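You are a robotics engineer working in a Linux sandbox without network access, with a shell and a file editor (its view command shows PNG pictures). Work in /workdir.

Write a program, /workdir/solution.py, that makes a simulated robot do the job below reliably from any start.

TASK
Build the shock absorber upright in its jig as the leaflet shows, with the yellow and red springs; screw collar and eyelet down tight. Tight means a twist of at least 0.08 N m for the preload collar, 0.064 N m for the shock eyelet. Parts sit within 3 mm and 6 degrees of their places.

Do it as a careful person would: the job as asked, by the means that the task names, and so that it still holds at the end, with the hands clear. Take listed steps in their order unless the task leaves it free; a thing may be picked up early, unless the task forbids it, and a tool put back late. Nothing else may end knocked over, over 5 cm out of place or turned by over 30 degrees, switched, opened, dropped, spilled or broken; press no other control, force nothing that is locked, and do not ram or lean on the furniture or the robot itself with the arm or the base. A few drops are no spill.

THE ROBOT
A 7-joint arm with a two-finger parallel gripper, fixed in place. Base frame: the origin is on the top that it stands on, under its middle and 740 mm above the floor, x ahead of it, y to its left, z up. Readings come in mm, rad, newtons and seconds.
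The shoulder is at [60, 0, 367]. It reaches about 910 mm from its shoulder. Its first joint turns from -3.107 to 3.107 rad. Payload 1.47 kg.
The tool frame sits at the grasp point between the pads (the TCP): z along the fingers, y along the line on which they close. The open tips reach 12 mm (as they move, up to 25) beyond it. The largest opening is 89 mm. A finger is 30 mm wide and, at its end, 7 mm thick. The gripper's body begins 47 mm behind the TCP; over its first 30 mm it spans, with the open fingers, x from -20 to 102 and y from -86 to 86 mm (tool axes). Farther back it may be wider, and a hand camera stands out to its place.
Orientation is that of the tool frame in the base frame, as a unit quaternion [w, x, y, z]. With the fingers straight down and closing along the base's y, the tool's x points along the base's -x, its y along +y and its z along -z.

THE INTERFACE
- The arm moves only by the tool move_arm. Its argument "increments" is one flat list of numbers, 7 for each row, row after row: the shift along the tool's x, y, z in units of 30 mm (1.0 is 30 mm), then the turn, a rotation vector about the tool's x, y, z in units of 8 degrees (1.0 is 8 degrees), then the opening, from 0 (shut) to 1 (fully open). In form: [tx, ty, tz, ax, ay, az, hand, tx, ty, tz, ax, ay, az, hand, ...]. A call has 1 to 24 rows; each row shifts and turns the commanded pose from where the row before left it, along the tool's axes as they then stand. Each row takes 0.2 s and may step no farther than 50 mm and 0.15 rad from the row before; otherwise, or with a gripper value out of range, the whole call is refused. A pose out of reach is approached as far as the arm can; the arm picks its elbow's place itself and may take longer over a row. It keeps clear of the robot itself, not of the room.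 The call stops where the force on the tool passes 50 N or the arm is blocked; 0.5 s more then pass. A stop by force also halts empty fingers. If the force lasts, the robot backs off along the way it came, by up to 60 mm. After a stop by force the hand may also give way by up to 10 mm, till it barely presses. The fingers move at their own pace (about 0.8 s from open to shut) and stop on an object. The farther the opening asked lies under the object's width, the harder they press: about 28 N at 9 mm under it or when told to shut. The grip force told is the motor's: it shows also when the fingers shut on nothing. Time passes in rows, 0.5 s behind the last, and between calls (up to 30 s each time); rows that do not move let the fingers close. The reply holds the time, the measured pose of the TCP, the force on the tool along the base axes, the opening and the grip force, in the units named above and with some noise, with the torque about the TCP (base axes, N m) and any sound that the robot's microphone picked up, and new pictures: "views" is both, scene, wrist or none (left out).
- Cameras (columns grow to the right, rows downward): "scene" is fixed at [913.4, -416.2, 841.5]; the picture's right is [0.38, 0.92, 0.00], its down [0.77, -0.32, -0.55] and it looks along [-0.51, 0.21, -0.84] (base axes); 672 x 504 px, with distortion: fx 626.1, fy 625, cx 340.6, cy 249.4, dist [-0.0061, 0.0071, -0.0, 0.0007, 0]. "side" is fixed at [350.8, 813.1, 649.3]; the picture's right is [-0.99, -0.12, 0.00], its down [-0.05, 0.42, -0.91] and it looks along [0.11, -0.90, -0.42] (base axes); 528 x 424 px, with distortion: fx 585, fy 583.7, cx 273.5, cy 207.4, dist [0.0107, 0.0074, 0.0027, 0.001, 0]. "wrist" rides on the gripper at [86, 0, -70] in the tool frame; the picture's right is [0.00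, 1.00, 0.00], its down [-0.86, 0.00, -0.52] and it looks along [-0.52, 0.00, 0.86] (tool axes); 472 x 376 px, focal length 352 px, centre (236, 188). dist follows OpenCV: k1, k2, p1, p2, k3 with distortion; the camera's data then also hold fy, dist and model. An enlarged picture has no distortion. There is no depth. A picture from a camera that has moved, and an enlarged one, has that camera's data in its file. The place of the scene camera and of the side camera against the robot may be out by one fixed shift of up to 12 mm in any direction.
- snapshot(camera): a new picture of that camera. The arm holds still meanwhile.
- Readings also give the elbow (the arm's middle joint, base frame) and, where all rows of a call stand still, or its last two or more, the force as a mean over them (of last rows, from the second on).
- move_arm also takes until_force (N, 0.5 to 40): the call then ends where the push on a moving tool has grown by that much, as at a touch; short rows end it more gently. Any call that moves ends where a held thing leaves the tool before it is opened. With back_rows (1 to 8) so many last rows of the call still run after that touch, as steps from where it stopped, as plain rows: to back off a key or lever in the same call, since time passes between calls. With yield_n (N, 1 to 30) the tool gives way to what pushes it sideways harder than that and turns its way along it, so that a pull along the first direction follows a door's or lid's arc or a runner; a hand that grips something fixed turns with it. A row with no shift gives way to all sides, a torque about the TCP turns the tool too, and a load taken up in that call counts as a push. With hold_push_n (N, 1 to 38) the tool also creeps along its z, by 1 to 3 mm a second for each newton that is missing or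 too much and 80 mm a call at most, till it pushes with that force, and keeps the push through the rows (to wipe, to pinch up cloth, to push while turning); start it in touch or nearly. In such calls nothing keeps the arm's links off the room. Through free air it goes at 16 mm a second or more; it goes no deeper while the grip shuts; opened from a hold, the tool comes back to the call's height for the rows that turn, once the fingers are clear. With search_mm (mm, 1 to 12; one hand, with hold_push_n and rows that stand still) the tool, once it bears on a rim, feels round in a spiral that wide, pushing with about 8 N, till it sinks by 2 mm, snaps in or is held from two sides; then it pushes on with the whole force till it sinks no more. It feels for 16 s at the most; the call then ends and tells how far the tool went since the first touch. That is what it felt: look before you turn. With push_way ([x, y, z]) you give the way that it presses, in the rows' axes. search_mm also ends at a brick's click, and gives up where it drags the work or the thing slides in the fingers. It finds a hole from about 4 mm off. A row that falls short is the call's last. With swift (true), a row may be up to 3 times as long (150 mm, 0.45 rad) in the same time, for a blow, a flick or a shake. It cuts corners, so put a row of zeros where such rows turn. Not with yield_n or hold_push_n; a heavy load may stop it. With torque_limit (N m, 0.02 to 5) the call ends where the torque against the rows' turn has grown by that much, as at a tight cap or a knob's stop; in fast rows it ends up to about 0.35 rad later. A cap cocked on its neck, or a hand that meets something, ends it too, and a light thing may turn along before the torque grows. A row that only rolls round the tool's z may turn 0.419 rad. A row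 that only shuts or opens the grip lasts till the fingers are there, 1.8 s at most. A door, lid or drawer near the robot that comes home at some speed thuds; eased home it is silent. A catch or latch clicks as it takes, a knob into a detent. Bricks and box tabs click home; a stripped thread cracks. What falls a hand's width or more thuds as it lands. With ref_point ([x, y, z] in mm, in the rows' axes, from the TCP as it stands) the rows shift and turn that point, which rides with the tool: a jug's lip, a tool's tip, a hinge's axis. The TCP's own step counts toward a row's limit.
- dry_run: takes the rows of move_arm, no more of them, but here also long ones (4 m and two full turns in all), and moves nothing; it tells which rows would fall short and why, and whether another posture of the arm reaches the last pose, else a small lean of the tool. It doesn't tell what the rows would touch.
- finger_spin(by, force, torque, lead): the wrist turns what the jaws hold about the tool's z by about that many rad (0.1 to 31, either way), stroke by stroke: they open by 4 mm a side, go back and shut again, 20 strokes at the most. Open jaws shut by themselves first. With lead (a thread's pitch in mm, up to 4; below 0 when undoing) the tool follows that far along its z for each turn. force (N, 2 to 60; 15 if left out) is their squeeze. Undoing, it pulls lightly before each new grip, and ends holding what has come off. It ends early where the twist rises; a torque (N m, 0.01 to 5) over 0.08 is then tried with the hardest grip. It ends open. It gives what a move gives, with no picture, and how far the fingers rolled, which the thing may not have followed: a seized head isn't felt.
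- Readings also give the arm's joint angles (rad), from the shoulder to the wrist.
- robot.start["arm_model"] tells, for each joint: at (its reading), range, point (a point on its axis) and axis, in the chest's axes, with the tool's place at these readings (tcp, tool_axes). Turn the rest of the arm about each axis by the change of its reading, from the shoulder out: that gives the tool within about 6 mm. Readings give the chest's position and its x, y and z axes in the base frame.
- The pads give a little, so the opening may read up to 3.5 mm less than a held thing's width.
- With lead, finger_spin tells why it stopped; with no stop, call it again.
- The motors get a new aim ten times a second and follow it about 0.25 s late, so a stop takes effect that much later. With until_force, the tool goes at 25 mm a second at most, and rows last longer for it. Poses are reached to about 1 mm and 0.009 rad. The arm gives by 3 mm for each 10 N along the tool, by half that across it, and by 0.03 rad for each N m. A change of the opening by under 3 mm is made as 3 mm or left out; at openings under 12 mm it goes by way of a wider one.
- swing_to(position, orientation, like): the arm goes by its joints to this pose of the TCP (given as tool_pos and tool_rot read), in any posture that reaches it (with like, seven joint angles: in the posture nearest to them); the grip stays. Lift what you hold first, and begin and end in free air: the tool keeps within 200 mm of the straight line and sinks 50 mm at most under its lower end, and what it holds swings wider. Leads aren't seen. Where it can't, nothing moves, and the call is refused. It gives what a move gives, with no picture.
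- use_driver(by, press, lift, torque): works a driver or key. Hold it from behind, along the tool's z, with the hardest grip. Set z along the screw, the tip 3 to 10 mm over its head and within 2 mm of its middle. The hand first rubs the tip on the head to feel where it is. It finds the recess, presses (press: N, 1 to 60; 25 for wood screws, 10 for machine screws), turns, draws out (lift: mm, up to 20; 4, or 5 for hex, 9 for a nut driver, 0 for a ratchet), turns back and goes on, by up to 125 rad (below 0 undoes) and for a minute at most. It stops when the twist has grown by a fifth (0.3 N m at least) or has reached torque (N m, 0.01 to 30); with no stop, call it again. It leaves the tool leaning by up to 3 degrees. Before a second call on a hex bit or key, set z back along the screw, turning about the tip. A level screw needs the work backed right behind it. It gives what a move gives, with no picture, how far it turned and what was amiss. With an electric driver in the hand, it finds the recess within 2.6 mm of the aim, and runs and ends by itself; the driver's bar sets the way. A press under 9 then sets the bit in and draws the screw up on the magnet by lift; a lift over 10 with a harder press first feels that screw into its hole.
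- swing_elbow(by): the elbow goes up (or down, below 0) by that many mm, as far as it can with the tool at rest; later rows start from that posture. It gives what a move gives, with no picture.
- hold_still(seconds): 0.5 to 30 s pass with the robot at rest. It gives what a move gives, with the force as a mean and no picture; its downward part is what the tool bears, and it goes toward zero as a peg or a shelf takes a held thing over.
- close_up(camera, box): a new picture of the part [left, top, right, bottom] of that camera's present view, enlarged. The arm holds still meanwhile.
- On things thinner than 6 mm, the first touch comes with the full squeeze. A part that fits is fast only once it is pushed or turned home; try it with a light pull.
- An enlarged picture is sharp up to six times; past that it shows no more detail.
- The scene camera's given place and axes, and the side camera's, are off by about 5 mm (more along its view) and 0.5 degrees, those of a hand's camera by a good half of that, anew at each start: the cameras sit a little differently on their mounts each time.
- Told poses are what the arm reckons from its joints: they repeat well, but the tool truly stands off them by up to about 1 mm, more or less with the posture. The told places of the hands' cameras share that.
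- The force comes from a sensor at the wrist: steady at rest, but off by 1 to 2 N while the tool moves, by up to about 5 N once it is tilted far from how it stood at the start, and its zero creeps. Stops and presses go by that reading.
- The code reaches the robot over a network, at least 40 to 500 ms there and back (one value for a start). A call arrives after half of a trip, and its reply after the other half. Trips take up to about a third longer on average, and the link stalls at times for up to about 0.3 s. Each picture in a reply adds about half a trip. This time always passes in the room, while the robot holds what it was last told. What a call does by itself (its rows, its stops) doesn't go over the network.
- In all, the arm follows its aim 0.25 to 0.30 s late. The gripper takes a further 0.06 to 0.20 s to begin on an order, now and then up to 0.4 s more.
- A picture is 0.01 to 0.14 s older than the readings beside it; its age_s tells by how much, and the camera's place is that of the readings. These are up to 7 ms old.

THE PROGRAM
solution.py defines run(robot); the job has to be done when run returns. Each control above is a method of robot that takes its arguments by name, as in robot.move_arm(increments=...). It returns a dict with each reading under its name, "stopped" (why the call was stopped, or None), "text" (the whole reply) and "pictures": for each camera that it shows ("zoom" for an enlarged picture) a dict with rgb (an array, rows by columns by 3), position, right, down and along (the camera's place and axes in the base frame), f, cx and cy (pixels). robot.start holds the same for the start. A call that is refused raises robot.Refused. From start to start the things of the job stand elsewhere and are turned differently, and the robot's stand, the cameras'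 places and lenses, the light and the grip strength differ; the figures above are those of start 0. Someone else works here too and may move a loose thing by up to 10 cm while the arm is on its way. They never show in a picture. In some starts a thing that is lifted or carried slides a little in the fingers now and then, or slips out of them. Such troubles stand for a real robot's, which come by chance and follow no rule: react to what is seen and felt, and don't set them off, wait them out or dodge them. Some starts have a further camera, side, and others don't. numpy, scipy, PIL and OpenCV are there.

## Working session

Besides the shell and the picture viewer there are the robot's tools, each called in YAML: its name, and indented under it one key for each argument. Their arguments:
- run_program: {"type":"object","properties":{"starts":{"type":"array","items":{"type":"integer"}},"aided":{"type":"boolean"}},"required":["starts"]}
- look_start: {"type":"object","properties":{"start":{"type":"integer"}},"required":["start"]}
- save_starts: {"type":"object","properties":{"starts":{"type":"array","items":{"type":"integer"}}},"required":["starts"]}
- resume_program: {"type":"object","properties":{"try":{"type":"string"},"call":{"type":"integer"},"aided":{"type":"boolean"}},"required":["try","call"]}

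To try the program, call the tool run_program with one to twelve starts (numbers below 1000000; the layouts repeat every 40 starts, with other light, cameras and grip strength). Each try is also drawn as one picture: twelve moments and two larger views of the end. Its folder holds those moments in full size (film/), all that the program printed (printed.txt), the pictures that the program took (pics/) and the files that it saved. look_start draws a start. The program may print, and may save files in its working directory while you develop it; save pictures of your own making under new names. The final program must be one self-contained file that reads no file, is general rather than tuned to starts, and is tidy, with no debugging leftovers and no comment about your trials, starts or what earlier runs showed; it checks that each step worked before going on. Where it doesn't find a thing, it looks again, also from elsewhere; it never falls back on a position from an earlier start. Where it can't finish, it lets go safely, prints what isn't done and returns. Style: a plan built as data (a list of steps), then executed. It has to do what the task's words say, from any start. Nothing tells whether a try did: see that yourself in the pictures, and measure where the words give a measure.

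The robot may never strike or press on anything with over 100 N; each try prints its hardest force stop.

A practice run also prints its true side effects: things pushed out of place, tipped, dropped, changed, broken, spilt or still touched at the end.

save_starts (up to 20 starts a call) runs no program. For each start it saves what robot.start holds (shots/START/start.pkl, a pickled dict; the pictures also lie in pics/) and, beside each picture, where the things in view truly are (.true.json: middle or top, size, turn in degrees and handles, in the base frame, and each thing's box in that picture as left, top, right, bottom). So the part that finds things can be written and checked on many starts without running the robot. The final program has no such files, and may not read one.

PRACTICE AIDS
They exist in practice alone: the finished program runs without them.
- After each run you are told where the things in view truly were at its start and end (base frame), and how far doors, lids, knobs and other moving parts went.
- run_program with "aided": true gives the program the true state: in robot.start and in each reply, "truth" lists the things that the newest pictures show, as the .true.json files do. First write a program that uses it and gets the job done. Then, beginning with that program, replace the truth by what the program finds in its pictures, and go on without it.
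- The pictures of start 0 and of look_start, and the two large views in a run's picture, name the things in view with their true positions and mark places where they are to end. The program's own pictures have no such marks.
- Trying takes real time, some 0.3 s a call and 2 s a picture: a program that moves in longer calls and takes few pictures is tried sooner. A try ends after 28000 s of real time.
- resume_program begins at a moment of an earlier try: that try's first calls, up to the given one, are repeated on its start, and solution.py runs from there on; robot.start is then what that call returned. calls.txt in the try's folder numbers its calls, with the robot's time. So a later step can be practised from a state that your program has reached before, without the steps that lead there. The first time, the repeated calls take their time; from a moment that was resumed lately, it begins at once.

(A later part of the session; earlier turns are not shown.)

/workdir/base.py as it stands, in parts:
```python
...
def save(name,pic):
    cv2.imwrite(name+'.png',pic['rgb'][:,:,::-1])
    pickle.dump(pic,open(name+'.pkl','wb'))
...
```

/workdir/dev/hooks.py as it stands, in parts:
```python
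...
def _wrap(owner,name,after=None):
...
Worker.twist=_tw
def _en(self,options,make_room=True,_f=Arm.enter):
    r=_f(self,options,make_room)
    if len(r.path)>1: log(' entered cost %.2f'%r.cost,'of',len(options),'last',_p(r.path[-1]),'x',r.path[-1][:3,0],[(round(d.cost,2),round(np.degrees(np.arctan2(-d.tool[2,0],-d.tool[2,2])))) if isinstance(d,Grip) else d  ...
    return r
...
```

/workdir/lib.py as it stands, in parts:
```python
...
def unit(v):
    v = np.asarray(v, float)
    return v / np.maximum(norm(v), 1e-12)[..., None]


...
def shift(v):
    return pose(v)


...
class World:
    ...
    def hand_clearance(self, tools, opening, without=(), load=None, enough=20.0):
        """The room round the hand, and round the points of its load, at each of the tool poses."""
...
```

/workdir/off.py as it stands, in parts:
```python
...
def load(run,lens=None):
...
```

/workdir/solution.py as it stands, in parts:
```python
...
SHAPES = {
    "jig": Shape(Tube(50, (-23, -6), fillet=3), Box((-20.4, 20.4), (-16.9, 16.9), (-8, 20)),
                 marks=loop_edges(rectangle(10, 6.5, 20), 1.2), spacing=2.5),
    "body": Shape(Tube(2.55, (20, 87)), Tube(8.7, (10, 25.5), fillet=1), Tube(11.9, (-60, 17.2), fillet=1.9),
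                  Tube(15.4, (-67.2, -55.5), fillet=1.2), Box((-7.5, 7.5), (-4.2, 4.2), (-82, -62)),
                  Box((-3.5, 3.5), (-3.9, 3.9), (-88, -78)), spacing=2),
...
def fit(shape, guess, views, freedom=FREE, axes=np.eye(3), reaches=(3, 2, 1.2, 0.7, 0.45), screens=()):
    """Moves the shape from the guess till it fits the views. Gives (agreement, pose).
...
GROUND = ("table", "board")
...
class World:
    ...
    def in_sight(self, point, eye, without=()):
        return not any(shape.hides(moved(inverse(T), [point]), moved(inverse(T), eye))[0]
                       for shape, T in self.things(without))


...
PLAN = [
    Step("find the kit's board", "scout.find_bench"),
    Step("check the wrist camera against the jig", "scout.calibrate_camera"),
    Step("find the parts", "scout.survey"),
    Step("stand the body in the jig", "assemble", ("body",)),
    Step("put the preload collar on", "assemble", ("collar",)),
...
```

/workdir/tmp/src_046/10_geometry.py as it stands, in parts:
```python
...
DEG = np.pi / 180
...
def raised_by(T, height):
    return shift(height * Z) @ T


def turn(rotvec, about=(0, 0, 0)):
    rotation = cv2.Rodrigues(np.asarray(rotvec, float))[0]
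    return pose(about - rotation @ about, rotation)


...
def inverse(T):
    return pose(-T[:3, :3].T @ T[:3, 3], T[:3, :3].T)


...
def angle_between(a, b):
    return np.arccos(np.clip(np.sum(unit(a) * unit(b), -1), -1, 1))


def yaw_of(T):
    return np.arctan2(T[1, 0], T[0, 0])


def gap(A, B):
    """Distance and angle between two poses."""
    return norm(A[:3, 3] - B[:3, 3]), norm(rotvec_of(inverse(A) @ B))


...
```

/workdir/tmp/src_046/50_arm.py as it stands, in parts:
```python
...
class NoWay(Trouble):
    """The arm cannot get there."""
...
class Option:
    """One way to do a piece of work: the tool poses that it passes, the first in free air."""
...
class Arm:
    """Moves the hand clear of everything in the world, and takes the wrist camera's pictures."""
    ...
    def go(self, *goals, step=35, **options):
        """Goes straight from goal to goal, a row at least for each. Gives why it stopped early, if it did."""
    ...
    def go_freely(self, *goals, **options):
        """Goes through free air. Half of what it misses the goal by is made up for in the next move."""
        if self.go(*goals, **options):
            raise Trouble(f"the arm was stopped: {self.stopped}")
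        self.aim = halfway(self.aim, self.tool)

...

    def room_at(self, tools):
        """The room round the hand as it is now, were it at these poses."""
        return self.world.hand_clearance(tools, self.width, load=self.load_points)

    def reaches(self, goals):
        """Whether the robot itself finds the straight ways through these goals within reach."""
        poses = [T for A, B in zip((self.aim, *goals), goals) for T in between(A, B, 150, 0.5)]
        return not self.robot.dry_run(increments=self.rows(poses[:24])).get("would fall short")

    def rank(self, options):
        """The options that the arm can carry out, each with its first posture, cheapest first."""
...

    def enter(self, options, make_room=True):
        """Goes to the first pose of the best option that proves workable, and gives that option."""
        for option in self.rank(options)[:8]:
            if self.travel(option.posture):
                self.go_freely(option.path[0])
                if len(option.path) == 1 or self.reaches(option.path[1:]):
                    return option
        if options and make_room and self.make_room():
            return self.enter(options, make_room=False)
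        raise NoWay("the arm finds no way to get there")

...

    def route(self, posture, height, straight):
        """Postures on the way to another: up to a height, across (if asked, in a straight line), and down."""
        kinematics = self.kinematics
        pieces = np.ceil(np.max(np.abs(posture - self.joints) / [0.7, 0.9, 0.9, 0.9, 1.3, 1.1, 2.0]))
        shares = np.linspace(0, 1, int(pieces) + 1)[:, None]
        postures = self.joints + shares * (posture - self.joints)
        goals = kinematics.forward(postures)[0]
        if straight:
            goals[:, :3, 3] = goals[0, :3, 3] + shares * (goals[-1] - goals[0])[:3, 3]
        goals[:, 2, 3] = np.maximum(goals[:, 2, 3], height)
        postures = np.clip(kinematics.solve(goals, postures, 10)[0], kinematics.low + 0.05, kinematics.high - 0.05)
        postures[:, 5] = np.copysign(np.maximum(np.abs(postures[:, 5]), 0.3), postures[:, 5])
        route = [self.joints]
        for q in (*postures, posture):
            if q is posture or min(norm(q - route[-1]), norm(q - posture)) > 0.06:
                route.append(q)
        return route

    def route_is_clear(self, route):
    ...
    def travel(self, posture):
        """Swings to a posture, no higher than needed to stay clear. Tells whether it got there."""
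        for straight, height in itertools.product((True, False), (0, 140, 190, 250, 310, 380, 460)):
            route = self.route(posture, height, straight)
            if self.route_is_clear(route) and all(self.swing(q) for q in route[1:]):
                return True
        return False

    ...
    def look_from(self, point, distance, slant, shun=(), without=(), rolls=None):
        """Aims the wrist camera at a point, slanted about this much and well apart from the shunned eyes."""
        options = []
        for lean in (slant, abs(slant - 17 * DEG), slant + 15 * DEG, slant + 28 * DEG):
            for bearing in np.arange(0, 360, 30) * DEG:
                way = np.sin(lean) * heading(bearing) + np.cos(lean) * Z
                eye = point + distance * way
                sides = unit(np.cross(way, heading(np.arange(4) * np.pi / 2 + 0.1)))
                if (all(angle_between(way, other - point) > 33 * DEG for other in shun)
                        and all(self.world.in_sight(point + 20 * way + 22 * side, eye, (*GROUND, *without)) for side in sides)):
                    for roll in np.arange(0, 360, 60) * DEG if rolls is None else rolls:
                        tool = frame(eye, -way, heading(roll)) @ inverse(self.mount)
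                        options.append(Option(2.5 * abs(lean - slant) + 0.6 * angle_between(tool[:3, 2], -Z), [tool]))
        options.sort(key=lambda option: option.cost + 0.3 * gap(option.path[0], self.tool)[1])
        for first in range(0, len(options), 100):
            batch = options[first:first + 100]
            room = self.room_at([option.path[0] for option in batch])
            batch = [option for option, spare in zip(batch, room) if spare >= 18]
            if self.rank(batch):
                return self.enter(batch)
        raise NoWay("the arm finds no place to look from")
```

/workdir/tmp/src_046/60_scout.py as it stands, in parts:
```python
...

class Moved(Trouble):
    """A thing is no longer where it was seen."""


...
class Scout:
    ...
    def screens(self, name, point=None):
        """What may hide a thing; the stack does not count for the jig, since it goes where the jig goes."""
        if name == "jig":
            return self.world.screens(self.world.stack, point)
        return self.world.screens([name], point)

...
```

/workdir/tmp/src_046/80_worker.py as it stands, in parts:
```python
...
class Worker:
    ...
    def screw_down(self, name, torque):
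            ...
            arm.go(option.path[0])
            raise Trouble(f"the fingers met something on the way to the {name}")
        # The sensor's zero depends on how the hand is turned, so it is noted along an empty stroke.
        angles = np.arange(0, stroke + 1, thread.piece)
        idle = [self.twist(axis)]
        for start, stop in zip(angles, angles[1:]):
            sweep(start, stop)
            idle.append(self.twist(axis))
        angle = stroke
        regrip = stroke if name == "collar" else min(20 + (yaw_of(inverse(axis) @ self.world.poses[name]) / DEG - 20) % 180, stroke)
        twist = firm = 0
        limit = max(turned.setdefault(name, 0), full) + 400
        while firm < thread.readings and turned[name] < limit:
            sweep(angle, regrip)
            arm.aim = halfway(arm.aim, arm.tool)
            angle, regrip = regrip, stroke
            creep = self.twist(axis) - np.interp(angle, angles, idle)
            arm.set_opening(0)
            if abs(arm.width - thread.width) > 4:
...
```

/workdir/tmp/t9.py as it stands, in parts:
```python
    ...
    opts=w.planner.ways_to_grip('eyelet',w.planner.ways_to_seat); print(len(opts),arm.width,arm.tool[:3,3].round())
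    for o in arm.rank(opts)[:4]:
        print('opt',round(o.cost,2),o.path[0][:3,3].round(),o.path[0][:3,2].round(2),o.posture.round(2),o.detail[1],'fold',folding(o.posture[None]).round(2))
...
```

```bash
cd /workdir && python3 - <<'EOF'
p='src/50_arm.py'; s=open(p).read()
old=s[s.index("    def enter(self, options, make_room=True):"):s.index("    def route(self, posture")]
new='''    def try_to_enter(self, options):
        """Goes to the first pose of the best option that proves workable. Gives that option, or None."""
        for option in self.rank(options)[:8]:
            if self.travel(option.posture):
                self.go_freely(option.path[0])
                if len(option.path) == 1 or self.reaches(option.path[1:]):
                    return option
        return None

    def enter(self, options):
        """Begins one of the options, if need be by way of roomier places at either end, and gives that option."""
        option = self.try_to_enter(options)
        if not option and options and self.make_room():
            option = self.try_to_enter(options)
        if not option:
            detour = self.try_to_enter([Option(option.cost, [T, *option.path], option)
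                                        for option in self.rank(options)[:4] for T in self.roomier(option.path[0])])
            if not detour:
                raise NoWay("the arm finds no way to get there")
            option = detour.detail
            self.go_freely(option.path[0], step=12)
        return option

    def roomier(self, tool):
        """Poses with more room for the hand, a short and free way from this one, the best first."""
        ways = [unit(np.array(way, float)) for way in itertools.product((-1, 0, 1), (-1, 0, 1), (0, 1)) if any(way)]
        paths = np.array([[shift(distance * way) @ tool for distance in (0, 8, 16, 28, 40, 55)] for way in ways])
        room = self.room_at(paths, enough=40.0).reshape(paths.shape[:2])
        return [paths[k, -1] for k in np.argsort(-room.sum(1))[:4] if room[k, 0] < min(room[k, -1], room[k].min() + 0.3)]

    def make_room(self):
        """Draws the hand away from what is close by. Tells whether there was need and a way."""
        for tool in self.roomier(self.aim):
            if self.reaches([tool]):
                self.go_freely(tool, step=12)
                return True
        return False

'''
s=s.replace(old,new)
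s=s.replace('''    def room_at(self, tools):
        """The room round the hand as it is now, were it at these poses."""
        return self.world.hand_clearance(tools, self.width, load=self.load_points)
''','''    def room_at(self, tools, enough=20.0):
        """The room round the hand as it is now, were it at these poses."""
        return self.world.hand_clearance(tools, self.width, load=self.load_points, enough=enough)
''')
open(p,'w').write(s)
p='tmp/t9.py'; s=open(p).read()
s=s[:s.index("    for o in arm.rank(opts)[:4]:")]+'''    det=[Option(o.cost,[T,*o.path],o) for o in arm.rank(opts)[:4] for T in arm.roomier(o.path[0])]
    for o in arm.rank(det)[:8]:
        print('  detour',round(o.cost,2),(o.path[0]-o.path[1])[:3,3].round(),'room',arm.room_at(o.path[:4]).round(1),o.detail.detail[1],[(st,h) for st,h in itertools.product((True,False),(0,140,190,250,310,380,460)) if arm.route_is_clear(arm.route(o.posture,h,st))][:3])
'''
open(p,'w').write(s)
p='dev/hooks.py'; s=open(p).read()
s=s.replace('''def _en(self,options,make_room=True,_f=Arm.enter):
    r=_f(self,options,make_room)''','''_wrap(Arm,'roomier')
def _en(self,options,_f=Arm.enter):
    r=_f(self,options)''')
open(p,'w').write(s)
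EOF
python3 build.py; python3 tmp/t9.py
```

```text
[450. 210.   0.]
9 36.7 [450. 150. 324.]
  detour 4.98 [-39.   0.  39.] room [20.   3.2  3.2  2.3] 37 [(True, 0), (True, 140), (True, 190)]
  detour 4.98 [-55.   0.   0.] room [20.   3.2  3.2  2.3] 37 [(True, 0), (True, 140), (True, 190)]
  detour 5.0 [-32. -32.  32.] room [20.   3.2  3.2  2.3] 37 [(True, 0), (True, 140), (True, 190)]
  detour 5.04 [-39. -39.   0.] room [20.   3.2  3.2  2.3] 37 [(True, 140), (True, 190), (True, 250)]
  detour 5.09 [-32. -32.  32.] room [20.  -0.5 -0.5 -1. ] 29 [(True, 0), (True, 140), (True, 190)]
  detour 5.09 [-39.   0.  39.] room [20.  -0.5 -0.5 -1. ] 29 [(True, 0), (True, 140), (True, 190)]
  detour 5.1 [-55.   0.   0.] room [20.  -0.5 -0.5 -1. ] 29 [(True, 0), (True, 140), (True, 190)]
  detour 5.13 [-39. -39.   0.] room [20.  -0.5 -0.5 -1. ] 29 [(True, 0), (True, 140), (True, 190)]
1 36.4 [428. 187. 324.]
  detour 1.65 [ 0. 55.  0.] room [20.  14.2 15.1 10.3] 37 [(True, 0), (True, 140), (True, 190)]
  detour 1.69 [-32.  32.  32.] room [20.  14.2 15.1 10.3] 37 [(True, 0), (True, 140), (True, 190)]
  detour 1.69 [-39.  39.   0.] room [20.  14.2 15.1 10.3] 37 [(True, 0), (True, 140), (True, 190)]
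  detour 1.7 [ 0. 39. 39.] room [20.  14.2 15.1 10.3] 37 [(True, 0), (True, 140), (True, 190)]
```

```bash
cd /workdir && python3 - <<'EOF'
p='src/50_arm.py'; s=open(p).read()
s=s.replace('''            detour = self.try_to_enter([Option(option.cost, [T, *option.path], option)
                                        for option in self.rank(options)[:4] for T in self.roomier(option.path[0])])
''','''            best = [option for option in self.rank(options)[:5] if self.room_at(option.path[0])[0] > 0.5]
            detour = self.try_to_enter([Option(option.cost, [T, *option.path], option)
                                        for option in best for T in self.roomier(option.path[0])])
''')
open(p,'w').write(s)
EOF
python3 build.py; awk 'length>126{print FILENAME":"FNR": "length": "$0}' src/*.py; cat src/00*.py 2>/dev/null; head -12 solution.py
python3 - <<'EOF'
import ast,re,collections
src=open('/workdir/solution.py').read(); t=ast.parse(src)
words=collections.Counter(re.findall(r'[A-Za-z_]\w*',src))
for n in ast.walk(t):
    names=[]
    if isinstance(n,(ast.FunctionDef,ast.ClassDef)): names=[n.name]+([a.arg for a in n.args.args] if isinstance(n,ast.FunctionDef) else [])
    elif isinstance(n,ast.Name) and isinstance(n.ctx,ast.Store): names=[n.id]
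    elif isinstance(n,ast.Attribute) and isinstance(n.ctx,ast.Store): names=[n.attr]
    elif isinstance(n,ast.alias): names=[n.asname or n.name]
    for x in names:
        if words[x]<2: print('once:',x)
for f in ast.walk(t):
    if isinstance(f,ast.FunctionDef):
        st={n.id for n in ast.walk(f) if isinstance(n,ast.Name) and isinstance(n.ctx,ast.Store)}|{a.arg for a in f.args.args}
        ld={n.id for n in ast.walk(f) if isinstance(n,ast.Name) and isinstance(n.ctx,ast.Load)}
        if st-ld-{'_','self'}: print('unused in',f.name,st-ld-{'_','self'})
EOF
grep -n -i -E "open\(|print\(|trial|start [0-9]|debug|TODO" solution.py
```

```text
src/50_arm.py:23: 130:     wrist = np.interp(q[:, 5], [-1.7, -1.2, -0.8, -0.35, 0, 0.35, 0.9, 1.7, 2.1, 3.1], [2, 0.7, 0.7, 1.3, 3.5, 0.7, 0, 0, 0.5, 4])
src/50_arm.py:263: 128:                         and all(self.world.in_sight(point + 20 * way + 22 * side, eye, (*GROUND, *without)) for side in sides)):
src/60_scout.py:66: 128:         for distance, slant, roll in ((330, 5, 90), (330, 5, -90), (200, 25, -90), (200, 25, 0), (200, 25, 90), (200, 25, 180)):
src/70_grips.py:82: 128: # How a part is lowered on to its seat, if not as the rings and springs: millimetres a row, force that ends it, size of a nudge.
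src/80_worker.py:17: 129:         return [replace(option, cost=option.cost + 0.1 * (10 - spare)) for option, spare in zip(options, room) if spare >= least]
src/80_worker.py:152: 129: NUDGES = [(0, 0), (0, 0), (1, 0), (-1, 0), (0, 1), (0, -1), (2, 0), (-2, 0), (1, 1), (-1, -1), (-1, 1), (1, -1), (3, 0), (-3, 0)]
src/80_worker.py:173: 131:         score, part = fit(shape, planned, [view], (2, 2, 0.02, 1e-3, 1e-3, 1e-3), screens=self.scout.screens(name, planned[:3, 3]))
src/80_worker.py:267: 134:             T = fit(shape, guess, views, (0.6, 0.6, 0.2, 1e-3, 1e-3, 1e-3), reaches=(1, 0.7, 0.45), screens=[(SHAPES["cup"], cup)])[1]
src/80_worker.py:360: 130:             stopped = arm.go(*(raised_by(axis, thread.pitch * a / 360) @ turn(a * DEG * Z) @ inverse(axis) @ end for a in angles))
src/80_worker.py:374: 132:         regrip = stroke if name == "collar" else min(20 + (yaw_of(inverse(axis) @ self.world.poses[name]) / DEG - 20) % 180, stroke)
import contextlib
import copy
import functools
import itertools
import operator
from dataclasses import dataclass, replace

import cv2
import numpy as np
from scipy import ndimage
from scipy.spatial import cKDTree
from scipy.spatial.transform import Rotation
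once: run
unused in edges {'eye'}
2013:            print("The shock absorber is built.")
2016:            print(f"Trouble: {trouble}.")
2022:    print("Not done: " + "; ".join(step.text for step in PLAN if step not in done) + ".")
```

```bash
cd /workdir && python3 - <<'EOF'
def sub(p,a,b):
    s=open(p).read(); assert s.count(a)==1,(p,a); open(p,'w').write(s.replace(a,b))
s=open('src/10_geometry.py').read()
open('src/10_geometry.py','w').write('''"""Builds the shock absorber upright in its jig.

The parts are found by fitting models of their outlines to the wrist camera's pictures. Each is gripped, measured
in the fingers and lowered on to the stack by feel; the collar and the eyelet are screwed down by the wrist's torque.
Every step of PLAN is checked, and after a mishap the bench is surveyed afresh and the open steps are done again.
"""
'''+s)
W='src/80_worker.py'
sub('src/50_arm.py','''    wrist = np.interp(q[:, 5], [-1.7, -1.2, -0.8, -0.35, 0, 0.35, 0.9, 1.7, 2.1, 3.1], [2, 0.7, 0.7, 1.3, 3.5, 0.7, 0, 0, 0.5, 4])
''','''    bends = (-1.7, -1.2, -0.8, -0.35, 0, 0.35, 0.9, 1.7, 2.1, 3.1)
    wrist = np.interp(q[:, 5], bends, (2, 0.7, 0.7, 1.3, 3.5, 0.7, 0, 0, 0.5, 4))
''')
sub('src/50_arm.py','''                if (all(angle_between(way, other - point) > 33 * DEG for other in shun)
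                        and all(self.world.in_sight(point + 20 * way + 22 * side, eye, (*GROUND, *without)) for side in sides)):
''','''                rim = point + 20 * way + 22 * sides
                if (all(angle_between(way, other - point) > 33 * DEG for other in shun)
                        and all(self.world.in_sight(spot, eye, (*GROUND, *without)) for spot in rim)):
''')
sub('src/60_scout.py','''        for distance, slant, roll in ((330, 5, 90), (330, 5, -90), (200, 25, -90), (200, 25, 0), (200, 25, 90), (200, 25, 180)):
''','''        for distance, slant, roll in ROUND_THE_JIG:
''')
sub('src/60_scout.py','''

class Moved(Trouble):''','''# Distance, slant and roll of the views by which the wrist camera is checked.
ROUND_THE_JIG = ((330, 5, 90), (330, 5, -90), (200, 25, -90), (200, 25, 0), (200, 25, 90), (200, 25, 180))


class Moved(Trouble):''')
sub('src/70_grips.py','''# How a part is lowered on to its seat, if not as the rings and springs: millimetres a row, force that ends it, size of a nudge.
''','''# How a part is lowered on to its seat, if not as the rings and springs:
# millimetres a row, the force that ends it, and the size of a nudge.
''')
sub(W,'''        return [replace(option, cost=option.cost + 0.1 * (10 - spare)) for option, spare in zip(options, room) if spare >= least]
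''','''        return [replace(option, cost=option.cost + 0.1 * (10 - spare))
                for option, spare in zip(options, room) if spare >= least]
''')
sub(W,'''NUDGES = [(0, 0), (0, 0), (1, 0), (-1, 0), (0, 1), (0, -1), (2, 0), (-2, 0), (1, 1), (-1, -1), (-1, 1), (1, -1), (3, 0), (-3, 0)]
''','''NUDGES = [(0, 0), (0, 0), (1, 0), (-1, 0), (0, 1), (0, -1), (2, 0), (-2, 0),
          (1, 1), (-1, -1), (-1, 1), (1, -1), (3, 0), (-3, 0)]
''')
sub(W,'''        score, part = fit(shape, planned, [view], (2, 2, 0.02, 1e-3, 1e-3, 1e-3), screens=self.scout.screens(name, planned[:3, 3]))
''','''        screens = self.scout.screens(name, planned[:3, 3])
        score, part = fit(shape, planned, [view], (2, 2, 0.02, 1e-3, 1e-3, 1e-3), screens=screens)
''')
sub(W,'''            T = fit(shape, guess, views, (0.6, 0.6, 0.2, 1e-3, 1e-3, 1e-3), reaches=(1, 0.7, 0.45), screens=[(SHAPES["cup"], cup)])[1]
''','''            freedom, screens = (0.6, 0.6, 0.2, 1e-3, 1e-3, 1e-3), [(SHAPES["cup"], cup)]
            T = fit(shape, guess, views, freedom, reaches=(1, 0.7, 0.45), screens=screens)[1]
''')
sub(W,'''            stopped = arm.go(*(raised_by(axis, thread.pitch * a / 360) @ turn(a * DEG * Z) @ inverse(axis) @ end for a in angles))
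            if stopped or gap(arm.aim, arm.tool)[1] > 4 * DEG:
''','''            poses = [raised_by(axis, thread.pitch * a / 360) @ turn(a * DEG * Z) @ inverse(axis) @ end for a in angles]
            if arm.go(*poses) or gap(arm.aim, arm.tool)[1] > 4 * DEG:
''')
sub(W,'''        angle = stroke
        regrip = stroke if name == "collar" else min(20 + (yaw_of(inverse(axis) @ self.world.poses[name]) / DEG - 20) % 180, stroke)
''','''        angle = regrip = stroke
        if name == "eyelet":
            regrip = min(20 + (yaw_of(inverse(axis) @ self.world.poses[name]) / DEG - 20) % 180, stroke)
''')
EOF
python3 build.py; python3 -c "import solution" && python3 tmp/t9.py | head -4; diff -r tmp/src_046 src | grep -c '^>'; rm -rf tmp/src_047; cp -r src tmp/src_047; tail -3 solution.py; grep -c -E "_watchdog|Spy|INJECTED" solution.py
```

```text
[450. 210.   0.]
9 36.7 [450. 150. 324.]
  detour 4.98 [-39.   0.  39.] room [20.   3.2  3.2  2.3] 37 [(True, 0), (True, 140), (True, 190)]
  detour 4.98 [-55.   0.   0.] room [20.   3.2  3.2  2.3] 37 [(True, 0), (True, 140), (True, 190)]
58
        worker.stand_clear()
    print("Not done: " + "; ".join(step.text for step in PLAN if step not in done) + ".")
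0
```

run_program:
  starts: [19,39,200,204,208,212,216,222,225,229,233,237]

```text
start 19: the simulator could not run this start; take another

start 39: the simulator could not run this start; take another

start 200: the program ran to its end; ended at 1098 s after 700 calls; force stops 0; side effects: none; picture: runs/047_start200/film.png
truly, at the start (base frame, mm): shock body middle [611.0, -348.0, 26.0], turned -135.0 degrees; short spring middle [549.0, -159.0, 22.0], turned 127.0 degrees; spring coupler middle [521.0, -379.0, 15.0], turned 79.0 degrees; long red spring middle [282.0, -91.0, 43.0], turned 162.0 degrees; spring cup middle [402.0, -98.0, 15.0], turned 169.0 degrees; preload collar middle [220.0, -268.0, 15.0], turned -121.0 degrees; shock eyelet middle [540.0, -220.0, 14.0], turned -114.0 degrees; long green spring middle [240.0, -170.0, 43.0], turned 135.0 degrees; shock kit board middle [431.0, -276.0, 12.0], turned 135.0 degrees
truly, at the end (base frame, mm): shock body middle [406.0, -300.0, 115.0], turned 131.0 degrees; short spring middle [407.0, -300.0, 87.0], turned 84.0 degrees; spring coupler middle [406.0, -299.0, 107.0], turned 61.0 degrees; long red spring middle [406.0, -300.0, 145.0], turned 168.0 degrees; spring cup middle [407.0, -300.0, 182.0], turned 151.0 degrees; preload collar middle [406.0, -300.0, 67.0], turned -66.0 degrees; shock eyelet middle [406.0, -300.0, 207.0], turned -48.0 degrees; shock jig middle [407.0, -300.0, 28.0], turned 134.0 degrees; shock kit board middle [431.0, -275.0, 12.0], turned 135.0 degrees; long green spring middle [240.0, -169.0, 43.0], turned 135.0 degrees; shock leaflet middle [150.0, -481.0, 133.0], turned 128.0 degrees
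The shock absorber is built.

start 204: the program ran to its end; ended at 1261 s after 777 calls; force stops 0; side effects: none; picture: runs/047_start204/film.png
truly, at the start (base frame, mm): shock body middle [678.0, 136.0, 26.0], turned -90.0 degrees; short spring middle [608.0, 225.0, 22.0], turned -148.0 degrees; spring coupler middle [564.0, -103.0, 11.0], turned -34.0 degrees; long red spring middle [695.0, -78.0, 43.0], turned 80.0 degrees; spring cup middle [368.0, 51.0, 15.0], turned 123.0 degrees; preload collar middle [650.0, 46.0, 15.0], turned -171.0 degrees; shock eyelet middle [448.0, 223.0, 8.0], turned 61.0 degrees; shock kit board middle [500.0, 60.0, 12.0], turned 180.0 degrees; long green spring middle [290.0, 0.0, 43.0], turned 180.0 degrees; shock jig middle [500.0, 25.0, 28.0], turned 180.0 degrees
truly, at the end (base frame, mm): shock body middle [501.0, 25.0, 115.0], turned 176.0 degrees; short spring middle [500.0, 25.0, 87.0], turned 157.0 degrees; spring coupler middle [501.0, 25.0, 107.0], turned -24.0 degrees; long red spring middle [501.0, 25.0, 145.0], turned 111.0 degrees; spring cup middle [500.0, 25.0, 182.0], turned 116.0 degrees; preload collar middle [501.0, 25.0, 67.0], turned 137.0 degrees; shock eyelet middle [501.0, 25.0, 207.0], turned -2.0 degrees; shock jig middle [500.0, 25.0, 28.0], turned 179.0 degrees; shock kit board middle [500.0, 60.0, 12.0], turned 180.0 degrees; shock leaflet middle [540.0, -289.0, 133.0], turned -178.0 degrees; long green spring middle [290.0, 0.0, 43.0], turned 180.0 degrees
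Trouble: the fingers did not close on the collar as they should.
The shock absorber is built.

start 208: the program ran to its end; ended at 1255 s after 733 calls; force stops 0; side effects: none; picture: runs/047_start208/film.png
truly, at the start (base frame, mm): shock body middle [678.0, 286.0, 26.0], turned -90.0 degrees; short spring middle [646.0, 339.0, 26.0], turned 12.0 degrees; spring coupler middle [375.0, 214.0, 15.0], turned -176.0 degrees; long red spring middle [432.0, 17.0, 36.0], turned 171.0 degrees; spring cup middle [555.0, 348.0, 15.0], turned -70.0 degrees; preload collar middle [496.0, 85.0, 15.0], turned -97.0 degrees; shock eyelet middle [339.0, 393.0, 6.0], turned -90.0 degrees; long green spring middle [290.0, 150.0, 43.0], turned 180.0 degrees; shock kit board middle [500.0, 210.0, 12.0], turned 180.0 degrees; shock jig middle [500.0, 175.0, 28.0], turned 180.0 degrees
truly, at the end (base frame, mm): shock body middle [501.0, 175.0, 115.0], turned 173.0 degrees; short spring middle [501.0, 175.0, 87.0], turned -23.0 degrees; spring coupler middle [501.0, 175.0, 107.0], turned -164.0 degrees; long red spring middle [501.0, 175.0, 145.0], turned 76.0 degrees; spring cup middle [501.0, 176.0, 182.0], turned -72.0 degrees; preload collar middle [501.0, 175.0, 67.0], turned -105.0 degrees; shock eyelet middle [501.0, 175.0, 207.0], turned 175.0 degrees; shock jig middle [500.0, 175.0, 28.0], turned 176.0 degrees; shock kit board middle [500.0, 210.0, 12.0], turned 180.0 degrees; shock leaflet middle [568.0, -91.0, 133.0], turned -179.0 degrees; long green spring middle [290.0, 150.0, 43.0], turned 180.0 degrees
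Trouble: the fingers did not close on the yellow spring as they should.
The shock absorber is built.

start 212: the program ran to its end; ended at 1354 s after 738 calls; force stops 0; side effects: none; picture: runs/047_start212/film.png
truly, at the start (base frame, mm): shock body middle [678.0, 286.0, 26.0], turned -90.0 degrees; short spring middle [659.0, 68.0, 26.0], turned -109.0 degrees; spring coupler middle [482.0, 349.0, 15.0], turned -9.0 degrees; long red spring middle [507.0, 22.0, 18.0], turned 3.0 degrees; spring cup middle [238.0, 299.0, 15.0], turned -118.0 degrees; preload collar middle [386.0, 370.0, 12.0], turned 99.0 degrees; shock eyelet middle [295.0, 240.0, 14.0], turned -24.0 degrees; long green spring middle [290.0, 150.0, 43.0], turned 180.0 degrees
truly, at the end (base frame, mm): shock body middle [500.0, 176.0, 115.0], turned 176.0 degrees; short spring middle [500.0, 176.0, 87.0], turned -120.0 degrees; spring coupler middle [500.0, 175.0, 107.0], turned -57.0 degrees; long red spring middle [499.0, 175.0, 145.0], turned 74.0 degrees; spring cup middle [500.0, 175.0, 182.0], turned 164.0 degrees; preload collar middle [500.0, 176.0, 67.0], turned 60.0 degrees; shock eyelet middle [500.0, 176.0, 207.0], turned 179.0 degrees; shock jig middle [500.0, 176.0, 28.0], turned 179.0 degrees; shock kit board middle [500.0, 210.0, 12.0], turned 180.0 degrees; long green spring middle [290.0, 150.0, 43.0], turned 180.0 degrees; shock leaflet middle [582.0, -122.0, 133.0], turned 177.0 degrees
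The shock absorber is built.

start 216: the program ran to its end; ended at 1157 s after 703 calls; force stops 0; side effects: none; picture: runs/047_start216/film.png
truly, at the start (base frame, mm): shock body middle [678.0, 236.0, 26.0], turned -90.0 degrees; short spring middle [581.0, 23.0, 26.0], turned 91.0 degrees; spring coupler middle [756.0, 317.0, 12.0], turned 147.0 degrees; long red spring middle [396.0, 63.0, 43.0], turned -163.0 degrees; spring cup middle [343.0, 185.0, 15.0], turned -54.0 degrees; preload collar middle [670.0, 308.0, 15.0], turned 19.0 degrees; shock eyelet middle [269.0, 189.0, 14.0], turned -116.0 degrees; shock jig middle [500.0, 125.0, 28.0], turned 180.0 degrees; long green spring middle [290.0, 100.0, 43.0], turned 180.0 degrees; shock kit board middle [500.0, 160.0, 12.0], turned 180.0 degrees; shock leaflet middle [390.0, -144.0, 133.0], turned 179.0 degrees
truly, at the end (base frame, mm): shock body middle [500.0, 125.0, 115.0], turned 176.0 degrees; short spring middle [500.0, 125.0, 87.0], turned 87.0 degrees; spring coupler middle [500.0, 125.0, 107.0], turned -159.0 degrees; long red spring middle [500.0, 125.0, 145.0], turned -177.0 degrees; spring cup middle [500.0, 125.0, 182.0], turned -117.0 degrees; preload collar middle [500.0, 125.0, 67.0], turned -32.0 degrees; shock eyelet middle [500.0, 125.0, 207.0], turned 179.0 degrees; shock jig middle [500.0, 125.0, 28.0], turned 179.0 degrees; shock kit board middle [500.0, 160.0, 12.0], turned 180.0 degrees; long green spring middle [290.0, 100.0, 43.0], turned 180.0 degrees; shock leaflet middle [390.0, -144.0, 133.0], turned 179.0 degrees
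The shock absorber is built.

start 222: the program ran to its end; ended at 1165 s after 764 calls; force stops 0; side effects: none; picture: runs/047_start222/film.png
truly, at the start (base frame, mm): shock body middle [628.0, 286.0, 26.0], turned -90.0 degrees; short spring middle [641.0, 44.0, 22.0], turned -99.0 degrees; spring coupler middle [681.0, 116.0, 15.0], turned -65.0 degrees; long red spring middle [305.0, 267.0, 43.0], turned 87.0 degrees; spring cup middle [480.0, 325.0, 15.0], turned 35.0 degrees; preload collar middle [403.0, 342.0, 15.0], turned 161.0 degrees; shock eyelet middle [311.0, 220.0, 14.0], turned 109.0 degrees; shock leaflet middle [374.0, -112.0, 133.0], turned 179.0 degrees; shock jig middle [450.0, 175.0, 28.0], turned 180.0 degrees; shock kit board middle [450.0, 210.0, 12.0], turned 180.0 degrees; long green spring middle [240.0, 150.0, 43.0], turned 180.0 degrees
truly, at the end (base frame, mm): shock body middle [450.0, 176.0, 115.0], turned 173.0 degrees; short spring middle [451.0, 177.0, 87.0], turned -102.0 degrees; spring coupler middle [451.0, 176.0, 107.0], turned -83.0 degrees; long red spring middle [452.0, 177.0, 145.0], turned 85.0 degrees; spring cup middle [451.0, 176.0, 182.0], turned -16.0 degrees; preload collar middle [450.0, 176.0, 67.0], turned 121.0 degrees; shock eyelet middle [450.0, 176.0, 207.0], turned 175.0 degrees; shock jig middle [450.0, 176.0, 28.0], turned 176.0 degrees; shock kit board middle [450.0, 210.0, 12.0], turned 180.0 degrees; long green spring middle [240.0, 150.0, 43.0], turned 180.0 degrees; shock leaflet middle [374.0, -112.0, 133.0], turned 179.0 degrees
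Trouble: the collar does not sit in the fingers as it should.
Trouble: the collar slipped out of the fingers.
The shock absorber is built.

start 225: the program ran to its end; ended at 1249 s after 723 calls; force stops 0; side effects: none; picture: runs/047_start225/film.png
truly, at the start (base frame, mm): shock body middle [578.0, 186.0, 26.0], turned -90.0 degrees; short spring middle [653.0, 250.0, 26.0], turned -152.0 degrees; spring coupler middle [248.0, 116.0, 15.0], turned 93.0 degrees; long red spring middle [514.0, -10.0, 43.0], turned 154.0 degrees; spring cup middle [330.0, -33.0, 15.0], turned -38.0 degrees; preload collar middle [617.0, -17.0, 15.0], turned -99.0 degrees; shock eyelet middle [490.0, 266.0, 10.0], turned -100.0 degrees; shock leaflet middle [355.0, -235.0, 133.0], turned 174.0 degrees; shock jig middle [400.0, 75.0, 28.0], turned 180.0 degrees
truly, at the end (base frame, mm): shock body middle [399.0, 76.0, 115.0], turned 177.0 degrees; short spring middle [400.0, 76.0, 87.0], turned -142.0 degrees; spring coupler middle [400.0, 76.0, 107.0], turned 59.0 degrees; long red spring middle [400.0, 76.0, 145.0], turned -176.0 degrees; spring cup middle [400.0, 76.0, 182.0], turned 33.0 degrees; preload collar middle [399.0, 76.0, 67.0], turned -75.0 degrees; shock eyelet middle [399.0, 76.0, 207.0], turned -2.0 degrees; shock jig middle [399.0, 76.0, 28.0], turned 179.0 degrees; shock kit board middle [400.0, 110.0, 12.0], turned 180.0 degrees; long green spring middle [190.0, 50.0, 43.0], turned 180.0 degrees; shock leaflet middle [355.0, -235.0, 133.0], turned 174.0 degrees
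The shock absorber is built.

start 229: the program ran to its end; ended at 1448 s after 820 calls; force stops 0; side effects: none; picture: runs/047_start229/film.png
truly, at the start (base frame, mm): shock body middle [678.0, 136.0, 26.0], turned -90.0 degrees; short spring middle [476.0, 196.0, 26.0], turned 130.0 degrees; spring coupler middle [412.0, -98.0, 12.0], turned -76.0 degrees; long red spring middle [590.0, 18.0, 43.0], turned -147.0 degrees; spring cup middle [232.0, 161.0, 15.0], turned 30.0 degrees; preload collar middle [377.0, 92.0, 15.0], turned 132.0 degrees; shock eyelet middle [533.0, 170.0, 14.0], turned -124.0 degrees; shock leaflet middle [600.0, -257.0, 133.0], turned 178.0 degrees
truly, at the end (base frame, mm): shock body middle [500.0, 26.0, 115.0], turned 173.0 degrees; short spring middle [501.0, 26.0, 87.0], turned 107.0 degrees; spring coupler middle [501.0, 26.0, 107.0], turned -38.0 degrees; long red spring middle [500.0, 26.0, 145.0], turned -167.0 degrees; spring cup middle [501.0, 26.0, 182.0], turned -54.0 degrees; preload collar middle [500.0, 26.0, 67.0], turned 70.0 degrees; shock eyelet middle [500.0, 26.0, 207.0], turned 175.0 degrees; shock jig middle [500.0, 26.0, 28.0], turned 176.0 degrees; shock kit board middle [500.0, 60.0, 12.0], turned 180.0 degrees; shock leaflet middle [600.0, -257.0, 133.0], turned 178.0 degrees; long green spring middle [290.0, 0.0, 43.0], turned 180.0 degrees
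Trouble: the fingers did not close on the collar as they should.
Trouble: the collar slipped out of the fingers.
The shock absorber is built.

start 233: the program ran to its end; ended at 1142 s after 719 calls; force stops 0; side effects: none; picture: runs/047_start233/film.png
truly, at the start (base frame, mm): shock body middle [628.0, 286.0, 26.0], turned -90.0 degrees; short spring middle [643.0, 43.0, 22.0], turned -46.0 degrees; spring coupler middle [303.0, 317.0, 15.0], turned 165.0 degrees; long red spring middle [175.0, 304.0, 43.0], turned -147.0 degrees; spring cup middle [571.0, 215.0, 15.0], turned 89.0 degrees; preload collar middle [519.0, 66.0, 15.0], turned -22.0 degrees; shock eyelet middle [418.0, 345.0, 14.0], turned -140.0 degrees; shock leaflet middle [523.0, -118.0, 133.0], turned -176.0 degrees; shock jig middle [450.0, 175.0, 28.0], turned 180.0 degrees; long green spring middle [240.0, 150.0, 43.0], turned -180.0 degrees; shock kit board middle [450.0, 210.0, 12.0], turned 180.0 degrees
truly, at the end (base frame, mm): shock body middle [449.0, 176.0, 115.0], turned 175.0 degrees; short spring middle [449.0, 176.0, 87.0], turned -57.0 degrees; spring coupler middle [449.0, 176.0, 107.0], turned 146.0 degrees; long red spring middle [448.0, 177.0, 145.0], turned 176.0 degrees; spring cup middle [449.0, 176.0, 182.0], turned 94.0 degrees; preload collar middle [449.0, 176.0, 67.0], turned -20.0 degrees; shock eyelet middle [449.0, 176.0, 207.0], turned 177.0 degrees; shock jig middle [449.0, 176.0, 28.0], turned 178.0 degrees; shock kit board middle [450.0, 210.0, 12.0], turned 180.0 degrees; long green spring middle [240.0, 150.0, 43.0], turned 180.0 degrees; shock leaflet middle [523.0, -118.0, 133.0], turned -176.0 degrees
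The shock absorber is built.

start 237: the program ran to its end; ended at 1287 s after 782 calls; force stops 0; side effects: none; picture: runs/047_start237/film.png
truly, at the start (base frame, mm): shock body middle [578.0, 186.0, 26.0], turned -90.0 degrees; short spring middle [598.0, -57.0, 22.0], turned -86.0 degrees; spring coupler middle [460.0, -16.0, 15.0], turned -62.0 degrees; long red spring middle [547.0, 34.0, 43.0], turned 41.0 degrees; spring cup middle [305.0, -32.0, 15.0], turned -103.0 degrees; preload collar middle [444.0, 242.0, 15.0], turned -74.0 degrees; shock eyelet middle [303.0, 285.0, 6.0], turned 28.0 degrees; shock leaflet middle [416.0, -234.0, 133.0], turned -177.0 degrees; shock jig middle [400.0, 75.0, 28.0], turned 180.0 degrees; shock kit board middle [400.0, 110.0, 12.0], turned 180.0 degrees
truly, at the end (base frame, mm): shock body middle [400.0, 75.0, 115.0], turned -3.0 degrees; short spring middle [400.0, 75.0, 87.0], turned -66.0 degrees; spring coupler middle [400.0, 74.0, 107.0], turned -53.0 degrees; long red spring middle [399.0, 73.0, 145.0], turned 27.0 degrees; spring cup middle [399.0, 74.0, 182.0], turned -155.0 degrees; preload collar middle [400.0, 75.0, 67.0], turned -92.0 degrees; shock eyelet middle [400.0, 75.0, 207.0], turned -1.0 degrees; shock jig middle [400.0, 75.0, 28.0], turned 179.0 degrees; shock kit board middle [400.0, 110.0, 12.0], turned 180.0 degrees; long green spring middle [190.0, 50.0, 43.0], turned 180.0 degrees; shock leaflet middle [416.0, -234.0, 133.0], turned -177.0 degrees
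Trouble: the fingers did not close on the collar as they should.
The shock absorber is built.
```

```bash
cd /workdir; ls runs/047_start204 runs/047_start204/film; ls runs/047_start204/pics | wc -l; sed -n '1,5p' runs/047_start204/calls.txt | cut -c1-250; for r in 033 034 041; do cat runs/${r}_*/printed.txt 2>/dev/null | grep Trouble | sort | uniq -c; echo; done
```

```text
runs/047_start204:
calls.txt
film
film.png
pics
printed.txt
solution.py

runs/047_start204/film:
00_0s.png
01_38s.png
02_93s.png
03_137s.png
04_197s.png
05_293s.png
06_448s.png
07_618s.png
08_808s.png
09_946s.png
10_1105s.png
11_1261s.png
248
1 1.4 s move_arm
2 3.0 s move_arm
3 6.2 s swing_to
4 7.9 s move_arm
5 8.1 s snapshot
      1 Trouble: the arm was stopped: stopped in row 5: the held thing left the tool; the commanded pose is now the measured one.
      1 Trouble: the collar is not screwed down tight.
      1 Trouble: the collar slipped out of the fingers.
      1 Trouble: the coupler slipped out of the fingers.
      1 Trouble: the fingers met something on the way to the yellow spring.

      1 Trouble: the arm finds no way to get there.
      1 Trouble: the collar slipped out of the fingers.
      1 Trouble: the fingers did not close on the collar as they should.
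      1 Trouble: the fingers did not close on the yellow spring as they should.

      1 Trouble: the coupler slipped out of the fingers.
      1 Trouble: the red spring slipped out of the fingers.
```

View /workdir/runs/047_start229/film.png

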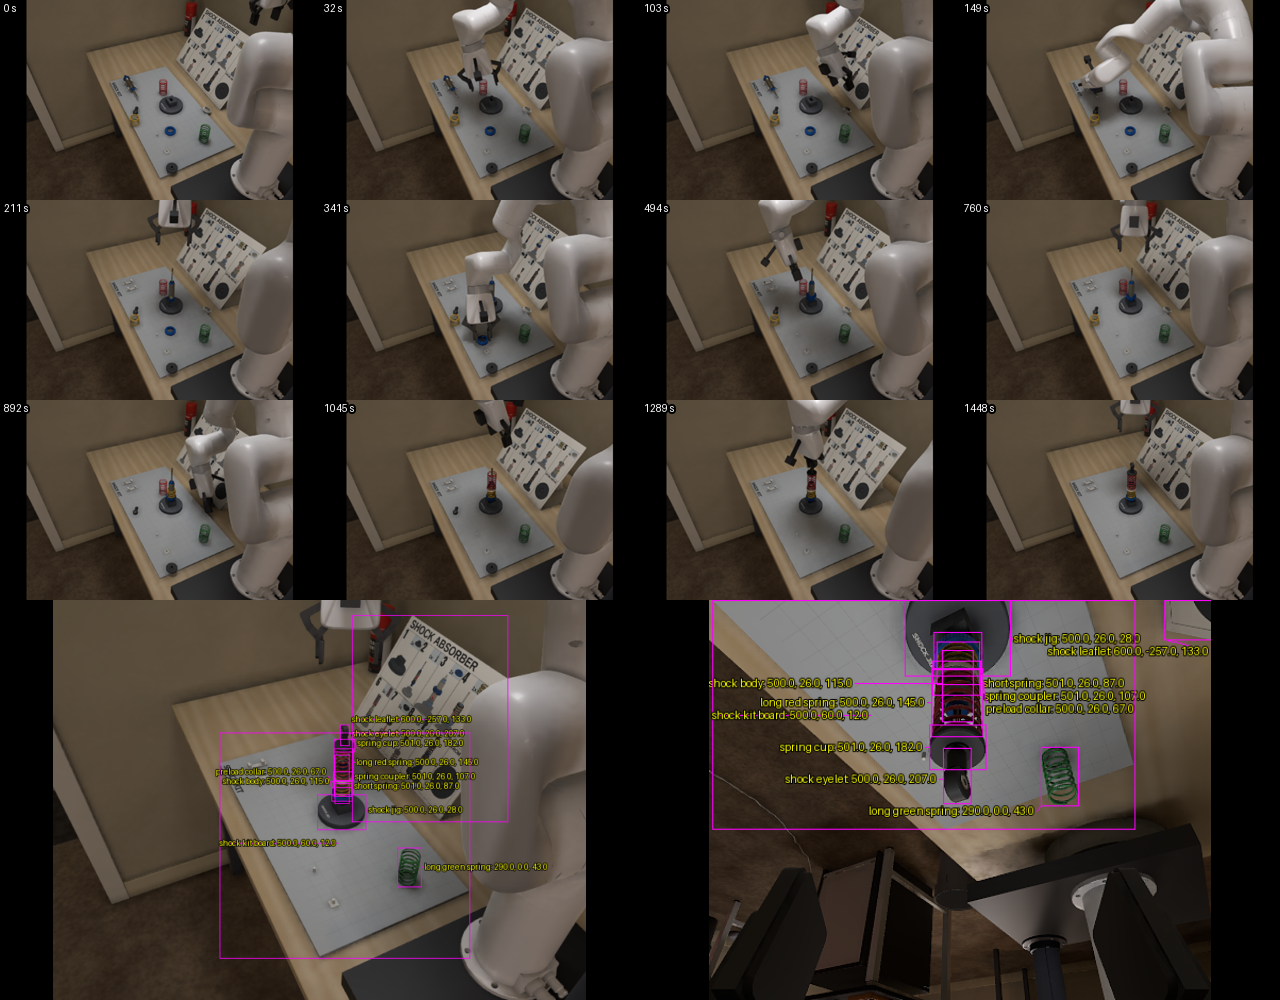

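```bash
cd /workdir && ls runs/047_start229/pics | head -8; python3 - <<'EOF'
import json,glob
f=sorted(glob.glob('runs/047_start229/pics/*.json'))
print(len(f)); print(open(f[30]).read()[:600])
EOF
for s in 204 229 237; do echo == $s; awk '{printf "%s:%s:%s ", $1,$2,substr($4,1,5)} NR%400==0{print ""}' runs/047_start$s/calls.txt | tr ' ' '\n' | sed -n '95,165p' | grep -E "close|snaps" | tr '\n' ' '; echo; done
```

```text
000_scene.json
000_scene.png
000_side.json
000_side.png
000_wrist.json
000_wrist.png
007_wrist.json
007_wrist.png
136
{"position": [666.4, 119.3, 276.6], "right": [0.4973, -0.8676, -0.0003], "down": [-0.5582, -0.3202, 0.7655], "along": [-0.6642, -0.3804, -0.6434], "f": 431.9, "cx": 235.9, "cy": 185.1, "age_s": 0.077}
== 204
95:157.2:close 98:160.2:close 107:174.6:close 110:178.1:close 113:182.3:close 116:186.1:close 119:190.2:snaps 122:193.6:snaps 128:200.8:close 140:220.4:snaps 143:223.7:snaps 146:227.2:snaps 149:230.7:snaps 152:234.0:snaps 155:237.7:snaps 158:265.0:close 161:268.9:close 164:277.3:close 
== 229
96:167.4:close 99:170.7:close 108:186.6:close 111:190.6:close 114:195.9:close 117:200.4:close 121:207.1:snaps 124:211.6:snaps 131:222.7:close 143:243.8:snaps 146:247.5:snaps 149:252.2:snaps 152:257.2:snaps 155:260.9:snaps 158:264.9:snaps 161:290.4:close 164:294.1:close 
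== 237
95:161.9:close 98:165.5:close 101:170.4:close 104:173.9:close 107:178.2:snaps 110:182.0:snaps 116:189.4:close 127:207.6:snaps 130:211.0:snaps 133:214.6:snaps 136:218.2:snaps 139:223.2:snaps 142:226.7:snaps 145:251.4:close 148:255.0:close 151:260.1:close 154:263.8:close 157:270.2:snaps 160:274.6:snaps 165:281.2:close 
```

```bash
cd /workdir && python3 - <<'EOF'
import glob,re
from PIL import Image,ImageDraw
rows={204:(122,128,140,143,146,149,152,155),229:(124,131,143,146,149,152,155,158),237:(110,116,127,130,133,136,139,142)}
rows={k:(v[0],v[1],*v[2:6]) for k,v in rows.items()}
W,H=260,207
m=Image.new('RGB',(W*6,H*3))
for r,(s,cs) in enumerate(rows.items()):
    fs=sorted(glob.glob('runs/047_start%d/pics/*.png'%s))
    nums=[int(f.split('/')[-1][:3]) for f in fs]
    print(s,nums[28:48])
    # pictures nearest to the calls
    for c,n in enumerate(cs):
        k=min(range(len(fs)),key=lambda i:abs(nums[i]-n))
        im=Image.open(fs[k]).convert('RGB').resize((W,H)); ImageDraw.Draw(im).text((3,3),'%d %s'%(s,fs[k].split('/')[-1]),fill=(255,255,0)); m.paste(im,(c*W,r*H))
m.save('tmp/m.png')
EOF
sed -n '124,140p' runs/047_start204/calls.txt | tr '\n' ';'
```

```text
204 [118, 129, 132, 135, 139, 142, 145, 152, 166, 169, 172, 175, 179, 182, 186, 189, 193, 196, 199, 202]
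229 [121, 131, 135, 138, 142, 146, 150, 157, 171, 174, 178, 181, 184, 188, 192, 195, 199, 203, 206, 209]
237 [126, 129, 133, 140, 152, 156, 159, 162, 166, 169, 173, 176, 179, 183, 186, 189, 195, 201, 208, 215]
124 198.4 s swing_to;125 199.3 s move_arm;126 199.5 s dry_run;127 200.6 s move_arm;128 200.8 s close_up;129 204.2 s move_arm;130 206.4 s move_arm;131 208.2 s move_arm;132 210.0 s move_arm;133 211.4 s move_arm;134 212.9 s move_arm;135 214.0 s move_arm;136 215.7 s move_arm;137 217.8 s swing_to;138 219.3 s swing_to;139 220.2 s move_arm;140 220.4 s snapshot;
```

```bash
cd /workdir && python3 - <<'EOF'
import glob,json,numpy as np,cv2
from PIL import Image,ImageDraw
def pics(s):
    calls=[l.split() for l in open('runs/047_start%d/calls.txt'%s)]
    pc=[(int(c[0]),float(c[1]),c[3]) for c in calls if c[3] in('snapshot','close_up')]
    fs=[f for f in sorted(glob.glob('runs/047_start%d/pics/*.png'%s),key=lambda f:int(f.split('/')[-1].split('_')[0])) if not f.split('/')[-1].startswith('000')]
    return list(zip(pc,fs)),len(pc),len(fs)
for s,colour,span in ((204,'blue',(105,170)),(229,'blue',(105,175)),(237,'blue',(95,160)),(222,'blue',(95,190)),(208,'yellow',(330,480))):
    P,a,b=pics(s); print('==',s,a,b); out=[]
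    for (n,t,k),f in P:
        if not(span[0]<=n<=span[1]) or k!='snapshot': continue
        im=np.array(Image.open(f).convert('RGB')).astype(float); c=json.load(open(f[:-4]+'.json'))
        R,G,B=im.transpose(2,0,1)
        m=((B>1.5*R+8)&(B>1.15*G)) if colour=='blue' else ((R>1.9*B+10)&(G>1.6*B)&(G>0.68*R))
        N,l,st,ce=cv2.connectedComponentsWithStats(cv2.dilate(m.astype(np.uint8),np.ones((5,5))))
        o=[]
        for i in np.argsort(-st[1:,4])[:2]+1:
            if st[i,4]<350: continue
            u,v=st[i,0]+st[i,2]/2,st[i,1]+st[i,3]/2
            d=np.array(c['along'])+(u-c['cx'])/c['f']*np.array(c['right'])+(v-c['cy'])/c['f']*np.array(c['down']); p=np.array(c['position']); p=p+d*((15 if colour=='blue' else 24)-p[2])/d[2]
            o.append('(%d,%d)'%(p[0],p[1]))
        out.append('%.0fs:%s'%(t,''.join(o)))
    print(' '.join(out))
EOF
```

```text
== 204 121 121
190s:(650,47)(431,57) 194s:(649,48)(482,59) 220s:(508,26) 224s:(512,22) 227s:(719,82)(499,22) 231s:(720,83)(486,22) 234s:(721,82)(478,40) 238s:(720,81)(481,74)
== 229 133 133
207s:(379,88)(518,12) 212s:(381,88)(504,20) 244s:(350,132) 248s:(351,133) 252s:(352,135) 257s:(484,3)(436,-60) 261s:(482,15) 265s:(350,132)(479,3)
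== 237 126 126
178s:(446,243)(346,4) 182s:(447,239)(384,103) 208s:(415,69) 211s:(378,215)(418,71) 215s:(402,69)(381,214) 218s:(383,214)(390,68) 223s:(381,208)(384,85) 227s:(380,212)(381,119) 270s:(379,217)(375,14) 275s:(365,74)(395,74)
== 222 117 117
169s:(405,344)(457,169) 174s:(406,345)(453,213) 199s:(467,172) 202s:(402,343)(465,171) 205s:(452,170)(401,343) 208s:(405,343)(437,171) 212s:(400,343)(430,191) 215s:(401,344)(433,225) 265s:(400,343)(458,169) 270s:(401,344)(453,213)
== 208 111 111
549s: 552s:(606,299) 558s:(605,300) 561s:(597,296) 565s:(606,300) 608s:(604,300) 612s:(605,300) 693s:(526,185) 698s:(505,187) 773s:(513,204) 778s:
```

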